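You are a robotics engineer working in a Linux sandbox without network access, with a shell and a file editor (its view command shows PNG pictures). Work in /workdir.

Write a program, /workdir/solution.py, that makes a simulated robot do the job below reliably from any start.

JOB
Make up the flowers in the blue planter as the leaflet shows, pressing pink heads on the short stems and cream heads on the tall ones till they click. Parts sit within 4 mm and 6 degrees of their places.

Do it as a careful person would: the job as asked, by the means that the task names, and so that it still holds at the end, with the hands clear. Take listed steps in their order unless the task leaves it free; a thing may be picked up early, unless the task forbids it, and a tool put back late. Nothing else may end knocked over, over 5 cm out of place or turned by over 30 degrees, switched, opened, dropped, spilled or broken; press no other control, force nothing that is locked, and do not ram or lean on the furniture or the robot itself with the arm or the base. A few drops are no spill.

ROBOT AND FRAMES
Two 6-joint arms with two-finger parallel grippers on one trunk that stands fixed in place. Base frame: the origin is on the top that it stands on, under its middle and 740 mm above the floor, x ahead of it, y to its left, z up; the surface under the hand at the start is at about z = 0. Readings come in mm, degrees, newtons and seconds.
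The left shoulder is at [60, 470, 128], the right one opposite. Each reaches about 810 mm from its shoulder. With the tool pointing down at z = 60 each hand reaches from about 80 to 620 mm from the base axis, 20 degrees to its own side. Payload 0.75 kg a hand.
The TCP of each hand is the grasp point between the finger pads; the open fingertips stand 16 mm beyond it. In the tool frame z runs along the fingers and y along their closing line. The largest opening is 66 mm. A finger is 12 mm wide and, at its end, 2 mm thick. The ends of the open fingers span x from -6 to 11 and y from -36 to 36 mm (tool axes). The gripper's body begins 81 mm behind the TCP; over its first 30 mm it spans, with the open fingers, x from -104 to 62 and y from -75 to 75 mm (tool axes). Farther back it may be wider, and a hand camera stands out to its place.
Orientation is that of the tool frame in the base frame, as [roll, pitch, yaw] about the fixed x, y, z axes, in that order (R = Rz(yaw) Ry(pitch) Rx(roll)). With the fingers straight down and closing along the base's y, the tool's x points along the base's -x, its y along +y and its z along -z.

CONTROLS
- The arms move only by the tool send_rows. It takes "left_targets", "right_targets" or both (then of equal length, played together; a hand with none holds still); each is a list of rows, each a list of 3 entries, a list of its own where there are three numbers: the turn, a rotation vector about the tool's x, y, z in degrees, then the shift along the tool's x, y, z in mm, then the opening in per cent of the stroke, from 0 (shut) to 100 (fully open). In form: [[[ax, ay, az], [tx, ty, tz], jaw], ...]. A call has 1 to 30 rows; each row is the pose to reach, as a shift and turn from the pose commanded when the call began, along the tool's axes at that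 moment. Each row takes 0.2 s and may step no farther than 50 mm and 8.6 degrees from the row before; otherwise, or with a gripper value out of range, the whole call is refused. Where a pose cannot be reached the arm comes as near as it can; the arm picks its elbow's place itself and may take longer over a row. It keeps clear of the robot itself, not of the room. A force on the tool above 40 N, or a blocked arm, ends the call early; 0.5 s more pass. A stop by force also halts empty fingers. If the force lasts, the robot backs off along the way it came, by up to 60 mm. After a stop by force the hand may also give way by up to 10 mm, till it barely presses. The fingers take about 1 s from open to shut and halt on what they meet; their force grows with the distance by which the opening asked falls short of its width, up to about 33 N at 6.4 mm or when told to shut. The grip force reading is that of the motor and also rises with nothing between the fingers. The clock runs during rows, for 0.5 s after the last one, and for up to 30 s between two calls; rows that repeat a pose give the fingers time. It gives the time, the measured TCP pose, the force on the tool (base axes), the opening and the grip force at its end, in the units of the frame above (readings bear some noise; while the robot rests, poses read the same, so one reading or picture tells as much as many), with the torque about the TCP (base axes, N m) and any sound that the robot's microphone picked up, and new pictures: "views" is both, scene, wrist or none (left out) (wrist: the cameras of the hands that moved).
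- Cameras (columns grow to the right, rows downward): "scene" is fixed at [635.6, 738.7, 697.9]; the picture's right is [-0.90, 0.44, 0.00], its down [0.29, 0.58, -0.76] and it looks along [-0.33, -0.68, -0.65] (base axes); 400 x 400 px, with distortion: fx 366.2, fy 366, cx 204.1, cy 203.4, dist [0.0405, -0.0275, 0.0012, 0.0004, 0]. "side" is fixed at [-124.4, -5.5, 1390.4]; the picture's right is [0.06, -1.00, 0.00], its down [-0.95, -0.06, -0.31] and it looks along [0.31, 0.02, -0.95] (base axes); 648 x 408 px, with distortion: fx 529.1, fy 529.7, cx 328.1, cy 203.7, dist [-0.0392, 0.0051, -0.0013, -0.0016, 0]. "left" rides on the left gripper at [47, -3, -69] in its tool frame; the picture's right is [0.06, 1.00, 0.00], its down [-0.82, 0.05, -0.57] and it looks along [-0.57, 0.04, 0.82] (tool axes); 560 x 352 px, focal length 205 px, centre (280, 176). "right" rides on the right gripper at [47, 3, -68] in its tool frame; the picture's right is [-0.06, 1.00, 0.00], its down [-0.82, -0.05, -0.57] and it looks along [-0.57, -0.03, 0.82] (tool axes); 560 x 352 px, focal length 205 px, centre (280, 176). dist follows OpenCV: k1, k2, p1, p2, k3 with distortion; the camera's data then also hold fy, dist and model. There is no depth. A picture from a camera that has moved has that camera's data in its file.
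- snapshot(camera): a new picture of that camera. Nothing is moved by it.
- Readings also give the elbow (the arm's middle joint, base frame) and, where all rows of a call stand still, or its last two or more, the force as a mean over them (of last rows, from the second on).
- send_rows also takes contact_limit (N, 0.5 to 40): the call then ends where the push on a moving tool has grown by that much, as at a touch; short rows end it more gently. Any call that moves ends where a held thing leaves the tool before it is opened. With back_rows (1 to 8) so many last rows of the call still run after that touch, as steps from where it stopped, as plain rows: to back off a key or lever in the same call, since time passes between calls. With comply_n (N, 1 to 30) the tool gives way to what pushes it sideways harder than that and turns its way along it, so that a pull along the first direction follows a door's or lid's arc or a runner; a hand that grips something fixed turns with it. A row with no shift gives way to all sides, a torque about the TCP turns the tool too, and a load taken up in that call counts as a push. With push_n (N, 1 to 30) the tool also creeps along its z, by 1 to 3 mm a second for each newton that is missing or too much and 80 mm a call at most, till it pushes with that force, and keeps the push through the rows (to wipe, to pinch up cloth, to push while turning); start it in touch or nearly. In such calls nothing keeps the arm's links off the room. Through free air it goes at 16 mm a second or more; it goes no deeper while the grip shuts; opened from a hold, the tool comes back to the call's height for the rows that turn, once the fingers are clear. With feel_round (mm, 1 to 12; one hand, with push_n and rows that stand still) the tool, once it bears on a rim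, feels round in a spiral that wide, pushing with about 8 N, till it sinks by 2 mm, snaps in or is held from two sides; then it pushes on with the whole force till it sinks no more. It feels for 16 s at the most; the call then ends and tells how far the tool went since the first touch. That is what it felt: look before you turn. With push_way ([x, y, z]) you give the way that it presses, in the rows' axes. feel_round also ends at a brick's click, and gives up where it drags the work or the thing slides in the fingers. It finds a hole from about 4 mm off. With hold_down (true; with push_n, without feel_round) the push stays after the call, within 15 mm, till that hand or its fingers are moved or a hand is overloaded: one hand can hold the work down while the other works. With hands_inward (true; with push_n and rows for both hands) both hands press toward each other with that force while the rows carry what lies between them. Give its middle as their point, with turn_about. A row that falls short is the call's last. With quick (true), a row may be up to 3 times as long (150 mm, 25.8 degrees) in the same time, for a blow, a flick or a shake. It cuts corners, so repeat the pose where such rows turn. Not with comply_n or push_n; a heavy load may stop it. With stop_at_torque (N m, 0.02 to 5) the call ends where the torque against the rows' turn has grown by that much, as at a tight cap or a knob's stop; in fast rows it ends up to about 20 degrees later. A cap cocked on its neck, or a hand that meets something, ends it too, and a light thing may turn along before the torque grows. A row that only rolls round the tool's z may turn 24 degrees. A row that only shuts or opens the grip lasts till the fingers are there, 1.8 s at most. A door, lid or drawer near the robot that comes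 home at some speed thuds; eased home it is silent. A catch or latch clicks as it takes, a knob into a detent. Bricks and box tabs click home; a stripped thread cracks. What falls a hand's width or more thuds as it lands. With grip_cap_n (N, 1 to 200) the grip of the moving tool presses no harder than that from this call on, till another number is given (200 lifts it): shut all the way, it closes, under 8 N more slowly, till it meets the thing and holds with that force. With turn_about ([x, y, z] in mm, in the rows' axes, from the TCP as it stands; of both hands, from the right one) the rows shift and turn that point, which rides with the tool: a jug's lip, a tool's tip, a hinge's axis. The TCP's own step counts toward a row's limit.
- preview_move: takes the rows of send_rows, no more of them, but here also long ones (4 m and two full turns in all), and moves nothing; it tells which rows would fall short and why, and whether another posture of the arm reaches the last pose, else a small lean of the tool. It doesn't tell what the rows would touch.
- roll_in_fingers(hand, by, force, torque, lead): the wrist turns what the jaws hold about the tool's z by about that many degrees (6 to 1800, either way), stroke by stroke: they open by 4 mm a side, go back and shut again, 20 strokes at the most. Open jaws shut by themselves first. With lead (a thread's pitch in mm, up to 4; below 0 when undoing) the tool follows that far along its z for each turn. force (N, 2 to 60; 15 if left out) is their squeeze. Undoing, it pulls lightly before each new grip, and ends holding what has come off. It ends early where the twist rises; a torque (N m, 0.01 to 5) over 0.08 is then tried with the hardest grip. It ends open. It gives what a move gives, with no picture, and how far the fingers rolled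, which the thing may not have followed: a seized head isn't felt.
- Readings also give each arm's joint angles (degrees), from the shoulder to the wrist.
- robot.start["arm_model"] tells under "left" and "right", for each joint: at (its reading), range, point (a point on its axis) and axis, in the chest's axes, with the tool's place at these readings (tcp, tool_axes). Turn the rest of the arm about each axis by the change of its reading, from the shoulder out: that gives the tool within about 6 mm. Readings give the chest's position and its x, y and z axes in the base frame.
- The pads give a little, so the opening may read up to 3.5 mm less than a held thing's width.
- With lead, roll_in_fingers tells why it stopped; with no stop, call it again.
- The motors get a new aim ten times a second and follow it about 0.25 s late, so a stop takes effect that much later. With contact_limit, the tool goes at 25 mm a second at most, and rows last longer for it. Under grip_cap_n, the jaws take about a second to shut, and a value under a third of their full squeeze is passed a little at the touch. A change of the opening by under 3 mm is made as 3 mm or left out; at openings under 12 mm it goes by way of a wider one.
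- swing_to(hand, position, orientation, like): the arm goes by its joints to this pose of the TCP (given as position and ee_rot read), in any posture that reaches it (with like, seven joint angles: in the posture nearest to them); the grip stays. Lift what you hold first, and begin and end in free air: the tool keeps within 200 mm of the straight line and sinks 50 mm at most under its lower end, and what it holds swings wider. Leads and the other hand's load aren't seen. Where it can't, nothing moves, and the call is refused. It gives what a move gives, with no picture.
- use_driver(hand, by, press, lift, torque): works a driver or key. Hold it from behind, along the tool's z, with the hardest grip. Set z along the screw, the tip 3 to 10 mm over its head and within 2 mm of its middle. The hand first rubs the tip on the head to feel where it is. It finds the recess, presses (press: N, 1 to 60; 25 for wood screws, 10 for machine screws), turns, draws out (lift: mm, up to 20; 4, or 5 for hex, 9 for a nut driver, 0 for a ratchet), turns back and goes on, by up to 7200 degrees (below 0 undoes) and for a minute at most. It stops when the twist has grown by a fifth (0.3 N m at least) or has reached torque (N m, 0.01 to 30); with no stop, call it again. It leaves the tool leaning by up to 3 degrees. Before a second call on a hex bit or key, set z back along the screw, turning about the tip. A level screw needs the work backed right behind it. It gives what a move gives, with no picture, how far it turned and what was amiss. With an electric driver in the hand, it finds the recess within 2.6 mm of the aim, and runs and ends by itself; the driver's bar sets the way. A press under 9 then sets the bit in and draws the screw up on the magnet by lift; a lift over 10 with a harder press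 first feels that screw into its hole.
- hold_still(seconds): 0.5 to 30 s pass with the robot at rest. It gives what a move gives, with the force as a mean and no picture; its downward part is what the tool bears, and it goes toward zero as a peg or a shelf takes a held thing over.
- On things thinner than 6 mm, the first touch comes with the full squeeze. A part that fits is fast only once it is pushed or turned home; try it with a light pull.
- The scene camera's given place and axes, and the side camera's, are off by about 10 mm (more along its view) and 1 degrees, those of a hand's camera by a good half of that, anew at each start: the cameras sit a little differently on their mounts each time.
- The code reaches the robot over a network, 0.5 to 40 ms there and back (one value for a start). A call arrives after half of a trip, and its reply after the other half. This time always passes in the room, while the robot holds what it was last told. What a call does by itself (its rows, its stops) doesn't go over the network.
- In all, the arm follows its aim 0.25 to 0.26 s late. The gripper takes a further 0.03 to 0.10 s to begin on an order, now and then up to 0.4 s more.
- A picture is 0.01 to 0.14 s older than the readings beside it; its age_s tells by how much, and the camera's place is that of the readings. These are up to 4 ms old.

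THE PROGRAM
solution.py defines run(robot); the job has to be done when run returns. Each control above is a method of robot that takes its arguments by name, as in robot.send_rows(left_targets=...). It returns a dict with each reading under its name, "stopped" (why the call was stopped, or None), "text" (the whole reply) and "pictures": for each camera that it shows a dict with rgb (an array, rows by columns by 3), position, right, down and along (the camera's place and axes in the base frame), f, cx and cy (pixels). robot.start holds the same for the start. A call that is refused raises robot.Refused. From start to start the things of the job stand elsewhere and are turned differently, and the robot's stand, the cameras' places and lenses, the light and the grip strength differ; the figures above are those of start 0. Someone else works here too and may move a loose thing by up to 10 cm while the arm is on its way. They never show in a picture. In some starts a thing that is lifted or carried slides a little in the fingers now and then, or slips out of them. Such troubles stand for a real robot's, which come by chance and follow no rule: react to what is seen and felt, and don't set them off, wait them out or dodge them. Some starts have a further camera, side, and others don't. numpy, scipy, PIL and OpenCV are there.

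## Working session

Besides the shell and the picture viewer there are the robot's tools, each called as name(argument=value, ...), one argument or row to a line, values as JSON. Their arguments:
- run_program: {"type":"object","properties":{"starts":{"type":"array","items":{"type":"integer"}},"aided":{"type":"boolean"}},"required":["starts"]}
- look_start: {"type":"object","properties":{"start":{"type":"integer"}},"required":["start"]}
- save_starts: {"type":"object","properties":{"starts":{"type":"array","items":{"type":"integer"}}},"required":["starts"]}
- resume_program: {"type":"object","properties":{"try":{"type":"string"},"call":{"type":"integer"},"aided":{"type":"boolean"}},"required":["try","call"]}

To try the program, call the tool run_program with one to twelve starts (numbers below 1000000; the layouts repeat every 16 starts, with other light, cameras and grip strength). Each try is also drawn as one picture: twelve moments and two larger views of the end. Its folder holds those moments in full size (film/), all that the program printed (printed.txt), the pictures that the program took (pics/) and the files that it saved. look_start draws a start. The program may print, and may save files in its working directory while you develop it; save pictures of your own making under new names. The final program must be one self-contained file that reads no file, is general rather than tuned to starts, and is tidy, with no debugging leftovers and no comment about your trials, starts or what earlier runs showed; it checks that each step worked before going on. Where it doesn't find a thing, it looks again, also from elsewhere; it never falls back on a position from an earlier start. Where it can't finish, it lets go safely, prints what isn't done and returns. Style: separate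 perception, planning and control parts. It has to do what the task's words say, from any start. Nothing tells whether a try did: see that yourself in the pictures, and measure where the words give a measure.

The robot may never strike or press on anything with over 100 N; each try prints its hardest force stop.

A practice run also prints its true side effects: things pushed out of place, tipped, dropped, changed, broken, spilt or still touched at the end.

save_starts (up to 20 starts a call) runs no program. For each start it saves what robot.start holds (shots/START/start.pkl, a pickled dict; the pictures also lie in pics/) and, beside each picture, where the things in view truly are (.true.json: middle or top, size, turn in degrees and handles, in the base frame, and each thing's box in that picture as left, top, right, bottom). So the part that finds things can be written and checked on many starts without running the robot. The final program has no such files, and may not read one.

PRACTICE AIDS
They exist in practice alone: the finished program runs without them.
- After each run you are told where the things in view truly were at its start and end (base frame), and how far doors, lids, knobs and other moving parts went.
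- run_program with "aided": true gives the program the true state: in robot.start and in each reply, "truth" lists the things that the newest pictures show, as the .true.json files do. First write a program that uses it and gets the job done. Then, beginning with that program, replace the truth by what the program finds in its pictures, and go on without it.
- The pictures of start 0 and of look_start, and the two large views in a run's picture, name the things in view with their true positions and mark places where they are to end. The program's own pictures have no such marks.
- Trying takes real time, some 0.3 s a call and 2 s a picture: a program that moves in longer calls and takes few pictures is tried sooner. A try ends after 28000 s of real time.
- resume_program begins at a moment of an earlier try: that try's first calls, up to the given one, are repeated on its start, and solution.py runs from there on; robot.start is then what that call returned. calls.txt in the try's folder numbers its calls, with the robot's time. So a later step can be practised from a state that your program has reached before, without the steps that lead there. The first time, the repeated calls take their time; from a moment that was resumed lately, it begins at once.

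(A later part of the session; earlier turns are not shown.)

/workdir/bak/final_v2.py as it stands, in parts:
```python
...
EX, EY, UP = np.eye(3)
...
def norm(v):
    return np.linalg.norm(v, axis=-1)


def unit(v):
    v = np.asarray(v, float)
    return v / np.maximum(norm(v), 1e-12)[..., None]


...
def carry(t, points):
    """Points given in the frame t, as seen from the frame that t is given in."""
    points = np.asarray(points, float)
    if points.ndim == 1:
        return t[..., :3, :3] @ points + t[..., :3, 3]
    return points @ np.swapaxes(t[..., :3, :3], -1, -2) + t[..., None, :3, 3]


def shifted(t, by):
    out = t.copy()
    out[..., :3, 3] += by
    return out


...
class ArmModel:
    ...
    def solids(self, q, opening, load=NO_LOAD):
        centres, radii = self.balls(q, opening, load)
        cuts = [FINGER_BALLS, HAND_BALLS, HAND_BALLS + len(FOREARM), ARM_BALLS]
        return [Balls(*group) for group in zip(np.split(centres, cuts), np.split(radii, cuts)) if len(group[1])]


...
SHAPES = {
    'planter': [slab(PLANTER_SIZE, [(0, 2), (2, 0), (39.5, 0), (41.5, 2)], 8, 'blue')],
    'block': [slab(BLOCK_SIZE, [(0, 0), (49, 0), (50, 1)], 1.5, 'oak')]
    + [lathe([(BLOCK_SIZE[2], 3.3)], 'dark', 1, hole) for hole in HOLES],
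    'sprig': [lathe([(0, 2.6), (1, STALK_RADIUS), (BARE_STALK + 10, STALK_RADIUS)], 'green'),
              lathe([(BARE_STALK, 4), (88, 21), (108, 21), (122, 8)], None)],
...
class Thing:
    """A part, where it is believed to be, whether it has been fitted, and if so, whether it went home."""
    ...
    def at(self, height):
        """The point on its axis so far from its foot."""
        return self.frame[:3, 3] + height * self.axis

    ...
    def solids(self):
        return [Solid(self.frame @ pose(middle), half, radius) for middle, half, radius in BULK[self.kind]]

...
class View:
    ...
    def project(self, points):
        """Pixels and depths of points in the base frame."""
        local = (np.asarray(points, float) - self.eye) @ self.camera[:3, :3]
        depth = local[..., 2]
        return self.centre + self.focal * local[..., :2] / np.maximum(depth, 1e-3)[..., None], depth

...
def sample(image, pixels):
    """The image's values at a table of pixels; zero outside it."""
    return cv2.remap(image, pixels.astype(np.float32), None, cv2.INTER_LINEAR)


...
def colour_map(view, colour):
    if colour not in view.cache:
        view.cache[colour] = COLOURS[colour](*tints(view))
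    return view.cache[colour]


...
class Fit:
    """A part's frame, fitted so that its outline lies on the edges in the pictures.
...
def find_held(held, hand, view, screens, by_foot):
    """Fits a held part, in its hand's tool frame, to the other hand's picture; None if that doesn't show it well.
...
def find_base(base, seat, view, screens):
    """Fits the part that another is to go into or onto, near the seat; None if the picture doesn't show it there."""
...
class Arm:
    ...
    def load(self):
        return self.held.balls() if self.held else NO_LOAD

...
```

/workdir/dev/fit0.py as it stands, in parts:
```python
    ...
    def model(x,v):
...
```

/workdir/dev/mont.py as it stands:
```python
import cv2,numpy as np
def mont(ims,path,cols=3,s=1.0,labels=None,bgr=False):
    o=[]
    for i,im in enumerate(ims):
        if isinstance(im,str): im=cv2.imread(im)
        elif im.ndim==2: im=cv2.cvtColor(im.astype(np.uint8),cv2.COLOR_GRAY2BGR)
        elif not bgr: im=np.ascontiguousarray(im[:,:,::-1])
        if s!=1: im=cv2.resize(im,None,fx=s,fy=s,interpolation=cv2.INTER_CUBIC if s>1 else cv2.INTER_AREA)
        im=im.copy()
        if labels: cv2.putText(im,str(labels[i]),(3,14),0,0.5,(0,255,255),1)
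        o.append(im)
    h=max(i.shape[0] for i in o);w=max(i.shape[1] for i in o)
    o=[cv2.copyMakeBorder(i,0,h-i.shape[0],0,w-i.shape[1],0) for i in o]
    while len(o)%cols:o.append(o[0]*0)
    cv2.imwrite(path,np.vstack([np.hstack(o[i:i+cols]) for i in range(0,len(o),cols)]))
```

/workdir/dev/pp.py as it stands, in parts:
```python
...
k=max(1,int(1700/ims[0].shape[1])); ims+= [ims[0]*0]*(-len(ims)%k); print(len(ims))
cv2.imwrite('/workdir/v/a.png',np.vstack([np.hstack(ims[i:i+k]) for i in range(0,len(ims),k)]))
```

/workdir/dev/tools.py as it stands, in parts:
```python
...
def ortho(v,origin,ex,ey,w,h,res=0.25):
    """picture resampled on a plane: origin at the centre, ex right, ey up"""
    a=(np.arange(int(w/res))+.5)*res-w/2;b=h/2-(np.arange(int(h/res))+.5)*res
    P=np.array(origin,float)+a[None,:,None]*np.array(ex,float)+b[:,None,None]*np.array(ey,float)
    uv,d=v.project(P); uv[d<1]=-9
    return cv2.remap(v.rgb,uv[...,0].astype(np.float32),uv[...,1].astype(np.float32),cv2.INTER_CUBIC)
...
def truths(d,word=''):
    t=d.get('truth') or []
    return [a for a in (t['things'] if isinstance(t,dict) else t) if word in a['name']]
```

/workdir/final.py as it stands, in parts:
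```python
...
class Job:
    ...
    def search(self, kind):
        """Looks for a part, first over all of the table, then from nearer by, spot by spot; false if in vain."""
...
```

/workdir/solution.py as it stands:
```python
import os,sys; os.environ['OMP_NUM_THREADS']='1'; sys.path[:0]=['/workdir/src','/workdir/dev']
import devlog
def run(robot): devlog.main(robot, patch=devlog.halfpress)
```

run_program(
  starts=[70005,5009,5014,5019,5020,5023],
  aided=true,
)

```text
start 70005: the program ran to its end; ended at 2198 s after 1474 calls; force stops 0; side effects: none; picture: runs/039_start70005/film.png
truly, at the start (base frame, mm): blue stoneware planter middle [185.0, 256.0, 22.0], turned 7.0 degrees; drilled oak block middle [462.0, 142.0, 25.0], turned 117.0 degrees; leaf sprig middle [275.0, 102.0, 26.0], turned 119.0 degrees; leaf sprig middle [598.0, -139.0, 26.0], turned -63.0 degrees; leaf sprig middle [168.0, -146.0, 26.0], turned 46.0 degrees; leaf sprig middle [320.0, -168.0, 55.0], turned -63.0 degrees; short flower stem middle [405.0, -54.0, 73.0], turned -90.0 degrees; short flower stem middle [405.0, -120.0, 73.0], turned -90.0 degrees; short flower stem middle [405.0, -186.0, 73.0], turned -90.0 degrees; tall flower stem middle [463.0, -24.0, 97.0], turned -90.0 degrees; tall flower stem middle [463.0, -90.0, 97.0], turned -90.0 degrees; tall flower stem middle [463.0, -156.0, 97.0], turned -90.0 degrees; tall flower stem middle [463.0, -221.0, 97.0], turned -90.0 degrees; pink flower head middle [195.0, 391.0, 20.0], turned 174.0 degrees; pink flower head middle [450.0, 416.0, 30.0], turned -82.0 degrees; pink flower head middle [398.0, 618.0, 20.0], turned 7.0 degrees
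truly, at the end (base frame, mm): blue stoneware planter middle [178.0, 254.0, 22.0], turned 7.0 degrees; drilled oak block middle [176.0, 254.0, 33.0], turned -173.0 degrees; leaf sprig middle [278.0, 283.0, 69.0], turned 177.0 degrees; leaf sprig middle [140.0, 265.0, 69.0], turned 172.0 degrees; leaf sprig middle [209.0, 274.0, 69.0], turned -152.0 degrees; leaf sprig middle [70.0, 256.0, 69.0], turned -40.0 degrees; short flower stem middle [243.0, 280.0, 75.0], turned -128.0 degrees; short flower stem middle [174.0, 269.0, 75.0], turned -158.0 degrees; short flower stem middle [105.0, 261.0, 75.0], turned 23.0 degrees; tall flower stem middle [283.0, 252.0, 99.0], turned -98.0 degrees; tall flower stem middle [213.0, 242.0, 99.0], turned -111.0 degrees; tall flower stem middle [74.0, 224.0, 99.0], turned -37.0 degrees; tall flower stem middle [144.0, 233.0, 99.0], turned -88.0 degrees; pink flower head middle [105.0, 261.0, 153.0], turned -89.0 degrees; pink flower head middle [174.0, 269.0, 153.0], turned -15.0 degrees; pink flower head middle [241.0, 281.0, 153.0], turned -105.0 degrees
pink head: (injected miss)
pink head: the fingers did not get round the pink head
pink head: (injected miss)
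pink head: (injected miss)
cream head: (injected miss)
cream head: (injected miss)
cream head: (injected miss)
cream head: (injected miss)
The arrangement is made up.

start 5009: the program ran to its end; ended at 2323 s after 1628 calls; force stops 2, the hardest at 44 N; side effects: none; picture: runs/039_start5009/film.png
truly, at the start (base frame, mm): blue stoneware planter middle [227.0, 124.0, 22.0], turned -101.0 degrees; drilled oak block middle [474.0, 70.0, 25.0], turned -112.0 degrees; leaf sprig middle [394.0, -316.0, 39.0], turned 54.0 degrees; leaf sprig middle [116.0, -206.0, 26.0], turned -99.0 degrees; leaf sprig middle [324.0, -160.0, 26.0], turned 100.0 degrees; leaf sprig middle [733.0, -204.0, 16.0], turned -90.0 degrees; short flower stem middle [458.0, -134.0, 73.0], turned -89.0 degrees; short flower stem middle [459.0, -200.0, 73.0], turned -89.0 degrees; short flower stem middle [460.0, -265.0, 73.0], turned -89.0 degrees; tall flower stem middle [515.0, -102.0, 97.0], turned -89.0 degrees; tall flower stem middle [516.0, -168.0, 97.0], turned -89.0 degrees; tall flower stem middle [517.0, -234.0, 97.0], turned -89.0 degrees; tall flower stem middle [519.0, -299.0, 97.0], turned -89.0 degrees; pink flower head middle [336.0, 120.0, 20.0], turned -105.0 degrees; pink flower head middle [237.0, 563.0, 20.0], turned 61.0 degrees; pink flower head middle [319.0, 411.0, 30.0], turned 21.0 degrees
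truly, at the end (base frame, mm): blue stoneware planter middle [226.0, 114.0, 22.0], turned -102.0 degrees; drilled oak block middle [226.0, 114.0, 33.0], turned -102.0 degrees; leaf sprig middle [203.0, 83.0, 69.0], turned 36.0 degrees; leaf sprig middle [217.0, 152.0, 69.0], turned -129.0 degrees; leaf sprig middle [231.0, 220.0, 69.0], turned 172.0 degrees; leaf sprig middle [189.0, 15.0, 69.0], turned -35.0 degrees; short flower stem middle [196.0, 49.0, 75.0], turned -43.0 degrees; short flower stem middle [210.0, 118.0, 75.0], turned -26.0 degrees; short flower stem middle [224.0, 186.0, 75.0], turned -56.0 degrees; tall flower stem middle [220.0, 7.0, 99.0], turned -59.0 degrees; tall flower stem middle [233.0, 78.0, 99.0], turned -52.0 degrees; tall flower stem middle [248.0, 147.0, 99.0], turned -56.0 degrees; tall flower stem middle [262.0, 215.0, 99.0], turned 9.0 degrees; pink flower head middle [211.0, 118.0, 153.0], turned -102.0 degrees; pink flower head middle [224.0, 186.0, 153.0], turned -27.0 degrees; pink flower head middle [196.0, 49.0, 153.0], turned 11.0 degrees
pink head: (injected miss)
pink head: (injected miss)
pink head: the pink head missed its stem
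pink head: (injected miss)
cream head: the cream head is not where it was
cream head: (injected miss)
cream head: (injected miss)
cream head: (injected miss)
cream head: (injected miss)
Not done: cream head at hole 10 (pressed on, but no click was heard)

start 5014: the program ran to its end; ended at 2519 s after 1695 calls; force stops 0; side effects: none; picture: runs/039_start5014/film.png
truly, at the start (base frame, mm): blue stoneware planter middle [190.0, 46.0, 22.0], turned 83.0 degrees; drilled oak block middle [312.0, 97.0, 25.0], turned 99.0 degrees; leaf sprig middle [460.0, 79.0, 15.0], turned 83.0 degrees; leaf sprig middle [267.0, -294.0, 15.0], turned 63.0 degrees; leaf sprig middle [463.0, -121.0, 26.0], turned -176.0 degrees; leaf sprig middle [592.0, -241.0, 26.0], turned 20.0 degrees; short flower stem middle [355.0, -104.0, 73.0], turned -90.0 degrees; short flower stem middle [355.0, -170.0, 73.0], turned -90.0 degrees; short flower stem middle [355.0, -236.0, 73.0], turned -90.0 degrees; tall flower stem middle [413.0, -74.0, 97.0], turned -90.0 degrees; tall flower stem middle [413.0, -140.0, 97.0], turned -90.0 degrees; tall flower stem middle [413.0, -206.0, 97.0], turned -90.0 degrees; tall flower stem middle [413.0, -271.0, 97.0], turned -90.0 degrees; pink flower head middle [559.0, 439.0, 20.0], turned -136.0 degrees; pink flower head middle [167.0, 258.0, 20.0], turned -161.0 degrees; pink flower head middle [343.0, 429.0, 30.0], turned 82.0 degrees
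truly, at the end (base frame, mm): blue stoneware planter middle [191.0, 40.0, 22.0], turned 82.0 degrees; drilled oak block middle [190.0, 40.0, 33.0], turned 82.0 degrees; leaf sprig middle [201.0, 3.0, 69.0], turned -26.0 degrees; leaf sprig middle [220.0, 142.0, 69.0], turned -140.0 degrees; leaf sprig middle [210.0, 73.0, 69.0], turned 156.0 degrees; leaf sprig middle [192.0, -66.0, 69.0], turned 143.0 degrees; short flower stem middle [215.0, 107.0, 75.0], turned -53.0 degrees; short flower stem middle [206.0, 38.0, 75.0], turned -69.0 degrees; short flower stem middle [196.0, -32.0, 75.0], turned -56.0 degrees; tall flower stem middle [187.0, 146.0, 99.0], turned -111.0 degrees; tall flower stem middle [179.0, 78.0, 99.0], turned -62.0 degrees; tall flower stem middle [169.0, 8.0, 99.0], turned -45.0 degrees; tall flower stem middle [162.0, -60.0, 99.0], turned -22.0 degrees; pink flower head middle [215.0, 107.0, 153.0], turned 158.0 degrees; pink flower head middle [197.0, -32.0, 153.0], turned -180.0 degrees; pink flower head middle [206.0, 38.0, 153.0], turned 77.0 degrees
sprig: the sprig is not where it was
short stem: the short stem did not go into its hole
short stem: the short stem has slipped in the fingers
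pink head: (injected miss)
pink head: (injected miss)
pink head: (injected miss)
cream head: (injected miss)
cream head: (injected miss)
cream head: the cream head missed its stem
cream head: the cream head has slipped in the fingers
cream head: (injected miss)
cream head: (injected miss)
The arrangement is made up.

start 5019: the program ran to its end; ended at 2161 s after 1483 calls; force stops 0; side effects: none; picture: runs/039_start5019/film.png
truly, at the start (base frame, mm): blue stoneware planter middle [165.0, 59.0, 22.0], turned 84.0 degrees; drilled oak block middle [423.0, -33.0, 25.0], turned -89.0 degrees; leaf sprig middle [288.0, -106.0, 26.0], turned 155.0 degrees; leaf sprig middle [530.0, 2.0, 26.0], turned 154.0 degrees; leaf sprig middle [165.0, -336.0, 26.0], turned 11.0 degrees; leaf sprig middle [525.0, -311.0, 26.0], turned -172.0 degrees; short flower stem middle [405.0, -254.0, 73.0], turned -90.0 degrees; short flower stem middle [405.0, -320.0, 73.0], turned -90.0 degrees; short flower stem middle [405.0, -386.0, 73.0], turned -90.0 degrees; tall flower stem middle [463.0, -223.0, 97.0], turned -90.0 degrees; tall flower stem middle [463.0, -289.0, 97.0], turned -90.0 degrees; tall flower stem middle [463.0, -355.0, 97.0], turned -90.0 degrees; tall flower stem middle [463.0, -421.0, 97.0], turned -90.0 degrees; pink flower head middle [531.0, 231.0, 20.0], turned -113.0 degrees; pink flower head middle [534.0, 134.0, 20.0], turned 67.0 degrees; pink flower head middle [234.0, 394.0, 20.0], turned -92.0 degrees
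truly, at the end (base frame, mm): blue stoneware planter middle [165.0, 60.0, 22.0], turned 84.0 degrees; drilled oak block middle [165.0, 61.0, 33.0], turned 84.0 degrees; leaf sprig middle [177.0, 24.0, 69.0], turned 44.0 degrees; leaf sprig middle [184.0, 94.0, 69.0], turned 80.0 degrees; leaf sprig middle [170.0, -46.0, 69.0], turned -97.0 degrees; leaf sprig middle [191.0, 163.0, 69.0], turned -97.0 degrees; short flower stem middle [187.0, 128.0, 75.0], turned -27.0 degrees; short flower stem middle [180.0, 59.0, 75.0], turned -22.0 degrees; short flower stem middle [174.0, -11.0, 75.0], turned 9.0 degrees; tall flower stem middle [159.0, 166.0, 99.0], turned -101.0 degrees; tall flower stem middle [151.0, 98.0, 99.0], turned -29.0 degrees; tall flower stem middle [146.0, 28.0, 99.0], turned -19.0 degrees; tall flower stem middle [139.0, -43.0, 99.0], turned -21.0 degrees; pink flower head middle [180.0, 59.0, 153.0], turned -133.0 degrees; pink flower head middle [187.0, 128.0, 153.0], turned 1.0 degrees; pink flower head middle [174.0, -11.0, 153.0], turned -22.0 degrees
pink head: (injected miss)
pink head: (injected miss)
pink head: (injected miss)
cream head: (injected miss)
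cream head: (injected miss)
cream head: (injected miss)
cream head: (injected miss)
The arrangement is made up.

start 5020: the program ran to its end; ended at 2034 s after 1438 calls; force stops 0; side effects: none; picture: runs/039_start5020/film.png
truly, at the start (base frame, mm): blue stoneware planter middle [185.0, -30.0, 22.0], turned -90.0 degrees; drilled oak block middle [335.0, -30.0, 25.0], turned -90.0 degrees; leaf sprig middle [418.0, 125.0, 30.0], turned -91.0 degrees; leaf sprig middle [512.0, -324.0, 26.0], turned -16.0 degrees; leaf sprig middle [223.0, -25.0, 48.0], turned 53.0 degrees; leaf sprig middle [-2.0, -194.0, 26.0], turned 101.0 degrees; short flower stem middle [308.0, -243.0, 73.0], turned -95.0 degrees; short flower stem middle [303.0, -309.0, 73.0], turned -95.0 degrees; short flower stem middle [297.0, -375.0, 73.0], turned -95.0 degrees; tall flower stem middle [368.0, -218.0, 97.0], turned -95.0 degrees; tall flower stem middle [363.0, -284.0, 97.0], turned -95.0 degrees; tall flower stem middle [357.0, -349.0, 97.0], turned -95.0 degrees; tall flower stem middle [351.0, -414.0, 97.0], turned -95.0 degrees; pink flower head middle [92.0, 24.0, 20.0], turned 161.0 degrees; pink flower head middle [418.0, -40.0, 20.0], turned 0.0 degrees; pink flower head middle [69.0, 192.0, 20.0], turned 18.0 degrees
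truly, at the end (base frame, mm): blue stoneware planter middle [185.0, -30.0, 22.0], turned -90.0 degrees; drilled oak block middle [186.0, -29.0, 33.0], turned -90.0 degrees; leaf sprig middle [170.0, -64.0, 69.0], turned -28.0 degrees; leaf sprig middle [170.0, 6.0, 69.0], turned 122.0 degrees; leaf sprig middle [170.0, -134.0, 69.0], turned 25.0 degrees; leaf sprig middle [170.0, 76.0, 69.0], turned 162.0 degrees; short flower stem middle [170.0, -99.0, 75.0], turned -86.0 degrees; short flower stem middle [170.0, -29.0, 75.0], turned -66.0 degrees; short flower stem middle [170.0, 41.0, 75.0], turned -25.0 degrees; tall flower stem middle [201.0, -135.0, 99.0], turned -75.0 degrees; tall flower stem middle [201.0, -63.0, 99.0], turned -70.0 degrees; tall flower stem middle [202.0, 6.0, 99.0], turned -41.0 degrees; tall flower stem middle [200.0, 77.0, 99.0], turned -19.0 degrees; pink flower head middle [170.0, -99.0, 153.0], turned -135.0 degrees; pink flower head middle [170.0, -29.0, 153.0], turned 31.0 degrees; pink flower head middle [170.0, 41.0, 153.0], turned 64.0 degrees
sprig: the sprig is not where it was
short stem: the short stem did not go into its hole
pink head: (injected miss)
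pink head: (injected miss)
cream head: (injected miss)
cream head: (injected miss)
cream head: (injected miss)
cream head: (injected miss)
The arrangement is made up.

start 5023: the program ran to its end; ended at 6470 s after 3010 calls; force stops 2, the hardest at 44 N; side effects: none; picture: runs/039_start5023/film.png
truly, at the start (base frame, mm): blue stoneware planter middle [195.0, -115.0, 22.0], turned 105.0 degrees; drilled oak block middle [353.0, 70.0, 25.0], turned 87.0 degrees; leaf sprig middle [303.0, -259.0, 25.0], turned 6.0 degrees; leaf sprig middle [537.0, -94.0, 26.0], turned -131.0 degrees; leaf sprig middle [602.0, -305.0, 26.0], turned 11.0 degrees; leaf sprig middle [529.0, -172.0, 25.0], turned 180.0 degrees; short flower stem middle [405.0, -154.0, 73.0], turned -90.0 degrees; short flower stem middle [405.0, -220.0, 73.0], turned -90.0 degrees; short flower stem middle [405.0, -286.0, 73.0], turned -90.0 degrees; tall flower stem middle [463.0, -124.0, 97.0], turned -90.0 degrees; tall flower stem middle [463.0, -190.0, 97.0], turned -90.0 degrees; tall flower stem middle [463.0, -256.0, 97.0], turned -90.0 degrees; tall flower stem middle [463.0, -321.0, 97.0], turned -90.0 degrees; pink flower head middle [223.0, 161.0, 20.0], turned 7.0 degrees; pink flower head middle [453.0, 58.0, 20.0], turned 85.0 degrees; pink flower head middle [190.0, 519.0, 20.0], turned -35.0 degrees
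truly, at the end (base frame, mm): blue stoneware planter middle [189.0, -117.0, 22.0], turned 105.0 degrees; drilled oak block middle [190.0, -118.0, 33.0], turned 105.0 degrees; leaf sprig middle [178.0, -12.0, 69.0], turned -180.0 degrees; leaf sprig middle [214.0, -147.0, 69.0], turned -150.0 degrees; leaf sprig middle [232.0, -215.0, 69.0], turned 120.0 degrees; leaf sprig middle [196.0, -80.0, 69.0], turned -89.0 degrees; short flower stem middle [226.0, 184.0, 11.0], turned -180.0 degrees; short flower stem middle [303.0, 119.0, 4.0], turned 179.0 degrees; short flower stem middle [223.0, -182.0, 75.0], turned 0.0 degrees; tall flower stem middle [163.0, -87.0, 99.0], turned -60.0 degrees; tall flower stem middle [187.0, -46.0, 99.0], turned 1.0 degrees; tall flower stem middle [183.0, -156.0, 99.0], turned -90.0 degrees; tall flower stem middle [203.0, -224.0, 99.0], turned -60.0 degrees; pink flower head middle [221.0, -182.0, 153.0], turned 7.0 degrees; pink flower head middle [350.0, 0.0, 20.0], turned 83.0 degrees; pink flower head middle [227.0, 261.0, 21.0], turned -5.0 degrees
was
cream head: the tall stem is not where it was
cream head: the tall stem is not where it was
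cream head: the tall stem is not where it was
cream head: the tall stem is not where it was
cream head: the tall stem is not where it was
cream head: the tall stem is not where it was
cream head: the tall stem is not where it was
cream head: the tall stem is not where it was
cream head: the tall stem is not where it was
short stem: it is no longer to be seen in its place
pink head: it is no longer to be seen in its place
pink head: it is no longer to be seen in its place
short stem: the block is not where it was
short stem: the block is not where it was
short stem: the block is not where it was
short stem: the short stem has slipped in the fingers
short stem: the short stem has slipped in the fingers
short stem: the short stem has slipped in the fingers
short stem: the short stem and its place cannot be seen well
short stem: the short stem and its place cannot be seen well
short stem: the short stem and its place cannot be seen well
short stem: the short stem and its place cannot be seen well
pink head: the short stem lies otherwise than it seemed
pink head: no loose pink head is in sight
pink head: the fingers did not shut on the short stem
pink head: the right arm was held up on a straight move
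pink head: the pink head lies otherwise than it seemed
pink head: the pink head lies otherwise than it seemed
pink head: the pink head is not where it was
pink head: the right arm has no free way
pink head: the right arm has no free way
pink head: the right arm has no free way
pink head: the right arm has no free way
pink head: the right arm has no free way
pink head: the right arm has no free way
pink head: the right arm has no free way
pink head: the right arm has no free way
pink head: the right arm has no free way
pink head: the pink head is not where it was
pink head: the short stem is not where it was
pink head: the short stem is not where it was
pink head: the short stem is not where it was
tall stem: the tall stem is not where it was
tall stem: the tall stem is not where it was
tall stem: no loose tall stem is in sight
cream head: the cream head and its place cannot be seen well
cream head: (injected miss)
cream head: the cream head missed its stem
Not done: short stem at hole 4 (not fitted), pink head at hole 2 (not fitted), pink head at hole 4 (not fitted), pink head at hole 6 (not fitted), tall stem at hole 11 (not fitted), cream head at hole 11 (not fitted)
```

```bash
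cd /workdir && cp bak/final_v2.py solution.py; cat > dev/t56.py <<'E'
from tools import *
import devlog
ims=[]
for f in sorted(glob.glob('/workdir/runs/039*/half*.pkl'),key=lambda f:(f.split('half')[0],int(f.split('half')[1][:-4]))):
    d=pickle.load(open(f,'rb')); v,g,sc=d['view'],d['gauge'],d['screens']
    part=find_held(g.part,d['hand'],v,sc+g.base.solids(),True)
    held=Thing(g.part.kind,d['tool']@(part or g.part).frame)
    base=find_base(g.base,d['seat'],v,sc+held.solids())
    tip=carry(g.base.frame,d['seat'])
    T=[a for a in truths(d,'stem') if norm(np.array(a['centre'])[:2]-tip[:2])<14]
    lift=T[0]['centre'][2]-(75 if 'short' in T[0]['name'] else 98.5) if T else np.nan
    frame=shifted(g.base.frame,held.at(3)-tip)
    fit=Fit(SHAPES[g.base.kind],frame,[v],[1.5,1.5,1,.1,.1,.1],d['seat'],above=tip[2]+2,screens=held.solids()).run(3)
    side=unit(np.cross(UP,v.eye-tip))
    P=held.at(0)-np.linspace(5,12,8)[:,None,None]*UP+np.array([-7,-6,-1.5,0,1.5,6,7])[None,:,None]*side
    G=sample(colour_map(v,'green'),v.project(P)[0])
    mid=G[:,2:5].max(1); out=np.minimum(G[:,:2].mean(1),G[:,5:].mean(1))
    print(f.split('start')[1][:-4],d['tag'],f"d={d['depth']:.1f} lift={lift:.0f} gap={(held.at(0)-tip)[2]:.0f} R={norm(v.eye-tip):.0f} part={int(bool(part))} base={base and round(base.frame[2,3]-g.base.frame[2,3],1)} fit={fit.agreement:.2f}/{len(fit.hits)} green={mid.min():.2f} {np.median(mid):.2f} out={np.median(out):.2f}")
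    im=ortho(v,tip+8*UP,side,np.cross(unit(v.eye-tip),side),44,56,.33); im=np.clip(im*(170/v.model.table_colour),0,255).astype(np.uint8)
    cv2.putText(im,f.split('start')[1][:-4].replace('/half',' '),(1,11),0,.38,(255,255,0)); cv2.putText(im,f"{d['tag']} {lift:.0f}",(1,165),0,.4,(255,255,0)); ims.append(im)
k=14; ims+=[ims[0]*0]*(-len(ims)%k)
cv2.imwrite('/workdir/v/a.png',np.vstack([np.hstack(ims[i:i+k]) for i in range(0,len(ims),k)])[...,::-1])
E
cd dev && python t56.py
```

```text
5009/half524 miss d=-1.1 lift=0 gap=18 R=211 part=1 base=1.7 fit=0.00/13 green=0.02 0.02 out=0.02
5009/half553 half d=1.9 lift=18 gap=16 R=163 part=1 base=None fit=0.94/17 green=0.97 1.19 out=-0.10
5009/half634 miss d=-0.8 lift=0 gap=17 R=134 part=1 base=0.2 fit=0.00/24 green=-0.02 0.01 out=-0.10
5009/half663 half d=-0.9 lift=0 gap=16 R=164 part=1 base=0.1 fit=0.00/20 green=-0.02 -0.01 out=-0.02
5009/half717 half d=3.5 lift=20 gap=16 R=165 part=1 base=None fit=0.93/19 green=1.15 1.29 out=-0.10
5009/half798 miss d=-0.9 lift=0 gap=16 R=166 part=1 base=0.0 fit=0.00/16 green=-0.01 -0.01 out=-0.02
5009/half826 half d=1.8 lift=18 gap=16 R=167 part=1 base=None fit=0.96/19 green=1.09 1.21 out=-0.01
5009/half1100 miss d=-1.0 lift=0 gap=15 R=135 part=1 base=0.1 fit=0.00/21 green=0.04 0.05 out=0.03
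5009/half1132 half d=3.1 lift=22 gap=19 R=165 part=1 base=None fit=0.86/24 green=1.04 1.20 out=0.05
5009/half1212 miss d=-1.0 lift=0 gap=19 R=167 part=1 base=0.0 fit=0.00/22 green=-0.03 -0.01 out=-0.02
5009/half1244 half d=2.3 lift=22 gap=20 R=137 part=1 base=None fit=0.95/31 green=1.13 1.23 out=0.03
5009/half1322 miss d=-0.9 lift=0 gap=13 R=137 part=1 base=-0.7 fit=0.00/15 green=-0.05 -0.04 out=-0.05
5009/half1381 half d=1.7 lift=20 gap=19 R=135 part=1 base=None fit=0.91/25 green=1.03 1.17 out=-0.03
5009/half1543 miss d=-0.6 lift=0 gap=16 R=167 part=1 base=-0.1 fit=0.00/19 green=-0.10 -0.10 out=-0.10
5009/half1585 half d=1.7 lift=16 gap=15 R=167 part=1 base=None fit=0.89/16 green=1.03 1.20 out=-0.10
5014/half635 miss d=-1.2 lift=0 gap=16 R=164 part=1 base=0.3 fit=0.02/19 green=0.02 0.07 out=0.01
5014/half675 half d=2.2 lift=20 gap=18 R=166 part=1 base=None fit=0.95/21 green=1.16 1.29 out=0.01
5014/half756 miss d=-1.4 lift=0 gap=17 R=213 part=1 base=0.9 fit=0.00/13 green=0.00 0.01 out=0.00
5014/half790 half d=-1.4 lift=0 gap=17 R=215 part=1 base=0.8 fit=0.00/13 green=-0.00 0.01 out=-0.01
5014/half881 miss d=-0.6 lift=0 gap=17 R=215 part=1 base=0.1 fit=0.00/12 green=0.03 0.04 out=0.01
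5014/half927 half d=2.7 lift=19 gap=17 R=166 part=1 base=None fit=0.92/15 green=1.16 1.24 out=0.01
5014/half1187 miss d=-0.9 lift=0 gap=13 R=134 part=1 base=0.0 fit=0.00/18 green=0.03 0.03 out=0.02
5014/half1217 half d=2.5 lift=16 gap=13 R=135 part=1 base=None fit=0.94/18 green=1.15 1.30 out=0.02
5014/half1291 miss d=-1.8 lift=0 gap=16 R=212 part=1 base=0.8 fit=0.01/13 green=-0.01 0.00 out=-0.00
5014/half1329 half d=-1.1 lift=0 gap=15 R=168 part=1 base=-0.2 fit=0.02/16 green=-0.00 0.01 out=-0.00
5014/half1408 half d=2.3 lift=18 gap=14 R=212 part=1 base=None fit=0.97/11 green=0.77 1.12 out=0.00
5014/half1478 miss d=-1.1 lift=0 gap=14 R=164 part=1 base=-0.7 fit=0.00/16 green=-0.02 -0.01 out=-0.05
5014/half1517 half d=-1.1 lift=0 gap=15 R=166 part=1 base=0.0 fit=0.01/18 green=-0.02 -0.01 out=-0.05
5014/half1608 miss d=-0.9 lift=0 gap=16 R=135 part=1 base=0.1 fit=0.00/23 green=0.02 0.03 out=0.01
5014/half1654 half d=3.3 lift=16 gap=13 R=134 part=1 base=None fit=0.90/20 green=1.10 1.25 out=-0.02
5019/half470 miss d=-1.0 lift=0 gap=16 R=166 part=1 base=0.1 fit=0.00/18 green=-0.01 -0.00 out=-0.01
5019/half517 half d=3.3 lift=19 gap=16 R=166 part=1 base=None fit=1.00/19 green=1.28 1.30 out=-0.02
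5019/half596 miss d=-0.7 lift=0 gap=16 R=169 part=1 base=-0.2 fit=0.00/15 green=-0.09 0.03 out=0.00
5019/half629 half d=2.2 lift=18 gap=16 R=211 part=1 base=None fit=1.00/12 green=1.08 1.28 out=-0.01
5019/half711 miss d=-0.5 lift=0 gap=14 R=164 part=1 base=-0.2 fit=0.00/15 green=-0.01 0.00 out=0.00
5019/half746 half d=3.3 lift=18 gap=15 R=167 part=1 base=None fit=0.94/16 green=1.25 1.30 out=-0.02
5019/half1024 miss d=-0.5 lift=0 gap=17 R=136 part=1 base=0.4 fit=0.00/29 green=0.00 0.02 out=-0.00
5019/half1082 half d=2.5 lift=18 gap=16 R=135 part=1 base=None fit=0.92/24 green=1.28 1.30 out=-0.02
5019/half1160 miss d=-0.5 lift=0 gap=15 R=166 part=1 base=0.2 fit=0.01/16 green=-0.02 -0.00 out=-0.00
5019/half1200 half d=2.8 lift=16 gap=13 R=164 part=1 base=None fit=0.98/13 green=1.21 1.30 out=-0.02
5019/half1274 miss d=-1.2 lift=0 gap=15 R=166 part=1 base=-0.1 fit=0.03/15 green=-0.08 -0.05 out=-0.10
5019/half1318 half d=2.4 lift=16 gap=14 R=166 part=1 base=None fit=0.95/14 green=0.76 1.06 out=-0.06
5019/half1398 miss d=-0.9 lift=0 gap=13 R=166 part=1 base=0.1 fit=0.01/13 green=-0.03 -0.02 out=-0.07
5019/half1437 half d=3.5 lift=16 gap=13 R=166 part=1 base=None fit=0.95/13 green=0.72 1.02 out=-0.04
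5020/half575 miss d=-0.4 lift=0 gap=15 R=166 part=1 base=0.4 fit=0.00/17 green=-0.01 -0.00 out=-0.05
5020/half617 half d=0.1 lift=0 gap=14 R=167 part=1 base=-0.2 fit=0.00/16 green=-0.02 -0.01 out=-0.04
5020/half739 miss d=-1.1 lift=0 gap=14 R=213 part=1 base=-1.0 fit=0.73/11 green=0.94 0.96 out=-0.04
5020/half767 half d=2.3 lift=17 gap=15 R=135 part=1 base=None fit=0.97/20 green=1.08 1.19 out=0.06
5020/half1011 miss d=-0.6 lift=0 gap=15 R=135 part=1 base=0.2 fit=0.00/22 green=-0.06 -0.02 out=-0.07
5020/half1043 half d=3.2 lift=16 gap=14 R=167 part=1 base=None fit=0.97/17 green=1.09 1.30 out=-0.03
5020/half1121 miss d=-0.4 lift=0 gap=13 R=167 part=1 base=0.0 fit=0.02/15 green=-0.03 -0.02 out=-0.02
5020/half1151 half d=2.8 lift=18 gap=16 R=167 part=1 base=None fit=0.96/19 green=1.19 1.30 out=-0.04
5020/half1224 miss d=-0.4 lift=0 gap=15 R=166 part=1 base=0.1 fit=0.03/17 green=-0.01 0.01 out=0.00
5020/half1262 half d=2.6 lift=18 gap=16 R=165 part=1 base=None fit=0.97/18 green=1.17 1.30 out=-0.01
5020/half1364 miss d=-0.9 lift=0 gap=15 R=168 part=1 base=0.3 fit=0.04/14 green=0.02 0.08 out=-0.01
5020/half1392 half d=1.9 lift=16 gap=14 R=212 part=1 base=None fit=1.00/10 green=1.29 1.30 out=-0.01
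5023/half688 miss d=-0.8 lift=0 gap=9 R=167 part=1 base=-0.3 fit=0.06/8 green=0.02 0.09 out=-0.00
5023/half730 half d=-0.5 lift=0 gap=14 R=170 part=1 base=0.1 fit=0.00/15 green=-0.03 -0.02 out=-0.02
5023/half799 half d=2.2 lift=12 gap=9 R=139 part=1 base=4.8 fit=0.85/12 green=1.10 1.17 out=-0.00
5023/half1497 miss d=-0.8 lift=0 gap=11 R=133 part=1 base=0.0 fit=0.00/18 green=-0.01 0.01 out=-0.03
5023/half1527 half d=-1.0 lift=0 gap=10 R=136 part=1 base=0.1 fit=0.00/15 green=-0.03 0.01 out=-0.04
5023/half2838 miss d=-3.8 lift=0 gap=16 R=167 part=1 base=1.2 fit=0.02/15 green=0.00 0.02 out=-0.02
5023/half2892 half d=-2.9 lift=0 gap=16 R=133 part=1 base=0.0 fit=0.00/23 green=-0.03 -0.02 out=-0.03
5023/half2983 half d=-2.7 lift=16 gap=14 R=167 part=1 base=None fit=0.90/12 green=1.20 1.28 out=-0.01
70005/half531 miss d=-0.5 lift=0 gap=15 R=168 part=1 base=0.1 fit=0.00/14 green=0.00 0.02 out=-0.01
70005/half563 half d=1.9 lift=15 gap=14 R=168 part=1 base=None fit=1.00/15 green=1.24 1.30 out=-0.01
70005/half660 miss d=-0.6 lift=0 gap=15 R=168 part=1 base=-0.0 fit=0.00/16 green=0.02 0.05 out=0.01
70005/half691 half d=2.2 lift=17 gap=15 R=165 part=1 base=None fit=1.00/18 green=0.93 1.24 out=0.04
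70005/half765 miss d=-0.5 lift=0 gap=13 R=164 part=1 base=-0.1 fit=0.01/12 green=0.02 0.10 out=0.06
70005/half796 half d=3.1 lift=16 gap=12 R=165 part=1 base=None fit=1.00/12 green=0.95 1.19 out=0.01
70005/half1050 miss d=-0.7 lift=0 gap=15 R=166 part=1 base=0.4 fit=0.02/16 green=-0.10 -0.02 out=-0.00
70005/half1083 half d=3.9 lift=18 gap=15 R=133 part=1 base=None fit=0.95/20 green=1.29 1.30 out=-0.08
70005/half1166 miss d=-0.9 lift=0 gap=14 R=170 part=1 base=0.0 fit=0.02/16 green=-0.01 0.01 out=-0.02
70005/half1205 half d=2.5 lift=18 gap=15 R=169 part=1 base=None fit=0.98/15 green=1.17 1.30 out=0.01
70005/half1283 miss d=-1.2 lift=0 gap=13 R=132 part=1 base=-0.0 fit=0.02/19 green=0.06 0.08 out=0.04
70005/half1317 half d=2.3 lift=16 gap=12 R=134 part=1 base=None fit=0.91/15 green=1.17 1.30 out=-0.02
70005/half1391 miss d=-1.2 lift=0 gap=14 R=133 part=1 base=0.2 fit=0.00/20 green=-0.03 0.03 out=-0.00
70005/half1427 half d=4.2 lift=16 gap=12 R=136 part=1 base=None fit=0.93/15 green=1.04 1.26 out=-0.03
```

View /workdir/v/a.png

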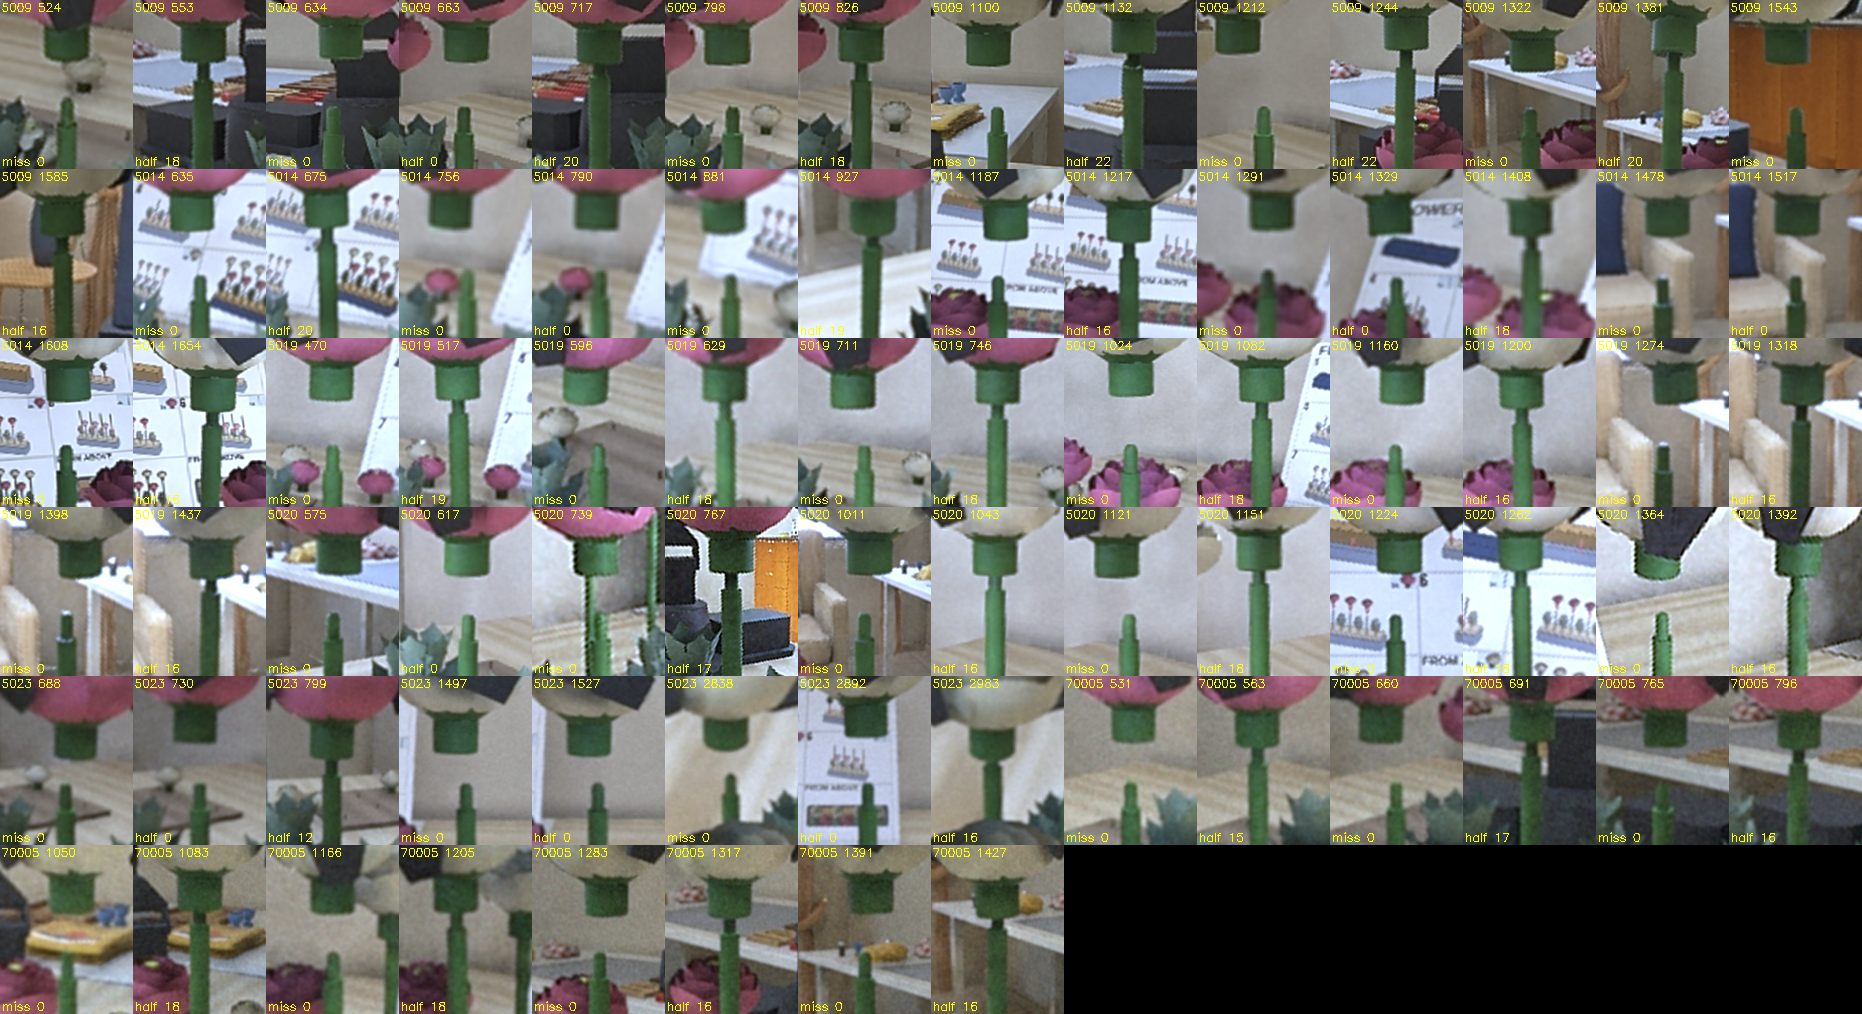

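```bash
cd /workdir && cat > dev/t57.py <<'E'
import glob,re,numpy as np
rows=[]
for f in sorted(glob.glob('/workdir/runs/03[0-5]*/out.txt')+glob.glob('/workdir/runs/029*/out.txt')):
    L=open(f).read().split('\n'); i=0
    while i<len(L):
        if ' press ' in L[i]:
            seq=[];snap=False;j=i
            while j<len(L) and (' press ' in L[j] or '! send_rows' in L[j]):
                if ' press ' in L[j]: seq.append(tuple(map(float,L[j].split()[-2:])))
                snap|='snap' in L[j]; j+=1
            later='';k=j
            while k<len(L) and not re.search('SETBACK|STEP|shows ',L[k]):
                if 'snap' in L[k]: later='later-snap'
                k+=1
            d=[b for a,b in seq if a>9]
            rows.append((d[0] if d else None,snap,later,L[k][:50] if k<len(L) else '',f.split('/')[-2],L[i].split()[0],seq)); i=j
        else: i+=1
ok=[r for r in rows if r[1]]; print(len(ok),'clicked; depth at 9 N pct',np.percentile([r[0] for r in ok if r[0] is not None],[0,2,5,10,50,90]))
bad=sorted([r for r in rows if not r[1]],key=lambda r:-99 if r[0] is None else r[0])
print(len(bad),'not clicked'); print(' '.join(f"{r[0]}{'*' if r[2] else ''}" for r in bad))
for r in bad:
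    if r[0] is None or r[0]>0.4 or r[2]: print(r[4],r[5],r[2],r[3],r[6][-6:])
E
python dev/t57.py | cut -c1-220; grep -n -B22 -A12 "stopped.*force\|stops so far" runs/039_start5009/out.txt | grep -v creep | cut -c1-230 | head -70
```

```text
198 clicked; depth at 9 N pct [1.8  2.   2.1  2.27 3.   4.1 ]
65 not clicked
-1.6 -1.2 -1.1 -1.0 -1.0 -1.0 -0.9 -0.9 -0.9 -0.8 -0.8 -0.7 -0.6 -0.6 -0.6 -0.6 -0.5 -0.5 -0.5 -0.4 -0.4 -0.4 -0.4 -0.4 -0.4 -0.4 -0.4 -0.4 -0.4 -0.4 -0.3 -0.3 -0.3 -0.3 -0.3 -0.3 -0.3 -0.3 -0.2 -0.2 -0.2 -0.1 -0.1 -0.1 
034_start40 1642  1650 SETBACK the cream head missed its stem [(1.9, 0.0), (8.1, 0.2), (11.4, 0.5)]
032_start24 923 later-snap 981 shows cream head 0.86 117 [ 0.2  -0.56 -0.58] [(18.3, 4.7), (20.2, 5.0), (26.2, 5.7), (21.1, 6.5), (28.5, 7.4), (34.1, 7.4)]
1452-1400 gauge [0.81 102 0.55] None
1465-1411       press 6.9 2
1466-1412       press 5.6 2
1467-1413       press 11.6 2.3
1468-1414       press 15.9 2.5
1469-1415       press 17.3 2.7
1470-1416       press 22.7 3.1
1471-1417       press 26.5 3.7
1472-1418       press 29.3 3.8
1473-1419       press 32.4 3.7
1474:1420    ! send_rows {'stopped': 'stopped in row 2 (left hand): the force on the tool passed its limit at 44 N (the readings are from after the stop); the commanded pose is now the measured one'}
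1475-1425 gauge [0.83 100 0.6] None
--
1514-1463       press 3 2
1515-1464       press 5.2 3.6
1516-1465       press 10.3 3.8
1517-1466       press 13 3.8
1518-1467       press 14.5 3.9
1519-1468       press 21.7 4
1520-1469       press 22.9 4.2
1521-1470       press 26 4.3
1522-1471       press 32.3 4.3
1523-1472       press 34.2 4.7
1524-1473       press 37.1 4.8
1525:1474    ! send_rows {'stopped': 'stopped in row 2 (left hand): the force on the tool passed its limit at 44 N (the readings are from after the stop); the commanded pose is now the measured one'}
1526-1479 shows cream head 0.63 128 [0.6 2.2 1.8]
1527-1479 STEP cream head 10 t=2087 cpu=124 mb=443
1528-1479 PICK cream head [270. 424.  22.] left 0.2 5.8 handover 
1529-1479 move right [[44 34 86 105 87 124] [46 9 75 105 90 120] [-15 -30 100 0 90 0]]
1530-1481    off [-0.05 -0.48  0.58  0.05  0.31  0.14]
1531-1481 move left [[-73 -11 89 19 70 138] [-10 -22 139 -1 64 92]]
1532-1482    off [ 0.01 -0.4   0.16 -0.25 -0.02  0.31]
1533-1483 confirm cream head 0.81 118 [-0.4 -1.7  1. ] [6.2 1.  0. ]
1534-1486 confirm cream head 0.81 135 [ 0.2 -1.4  0. ] [ 4.2  1.4 -0. ]
1535-1488 confirm cream head 0.87 159 [ 0.29 -0.37  0.29] [0.9 1.9 0. ]
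```

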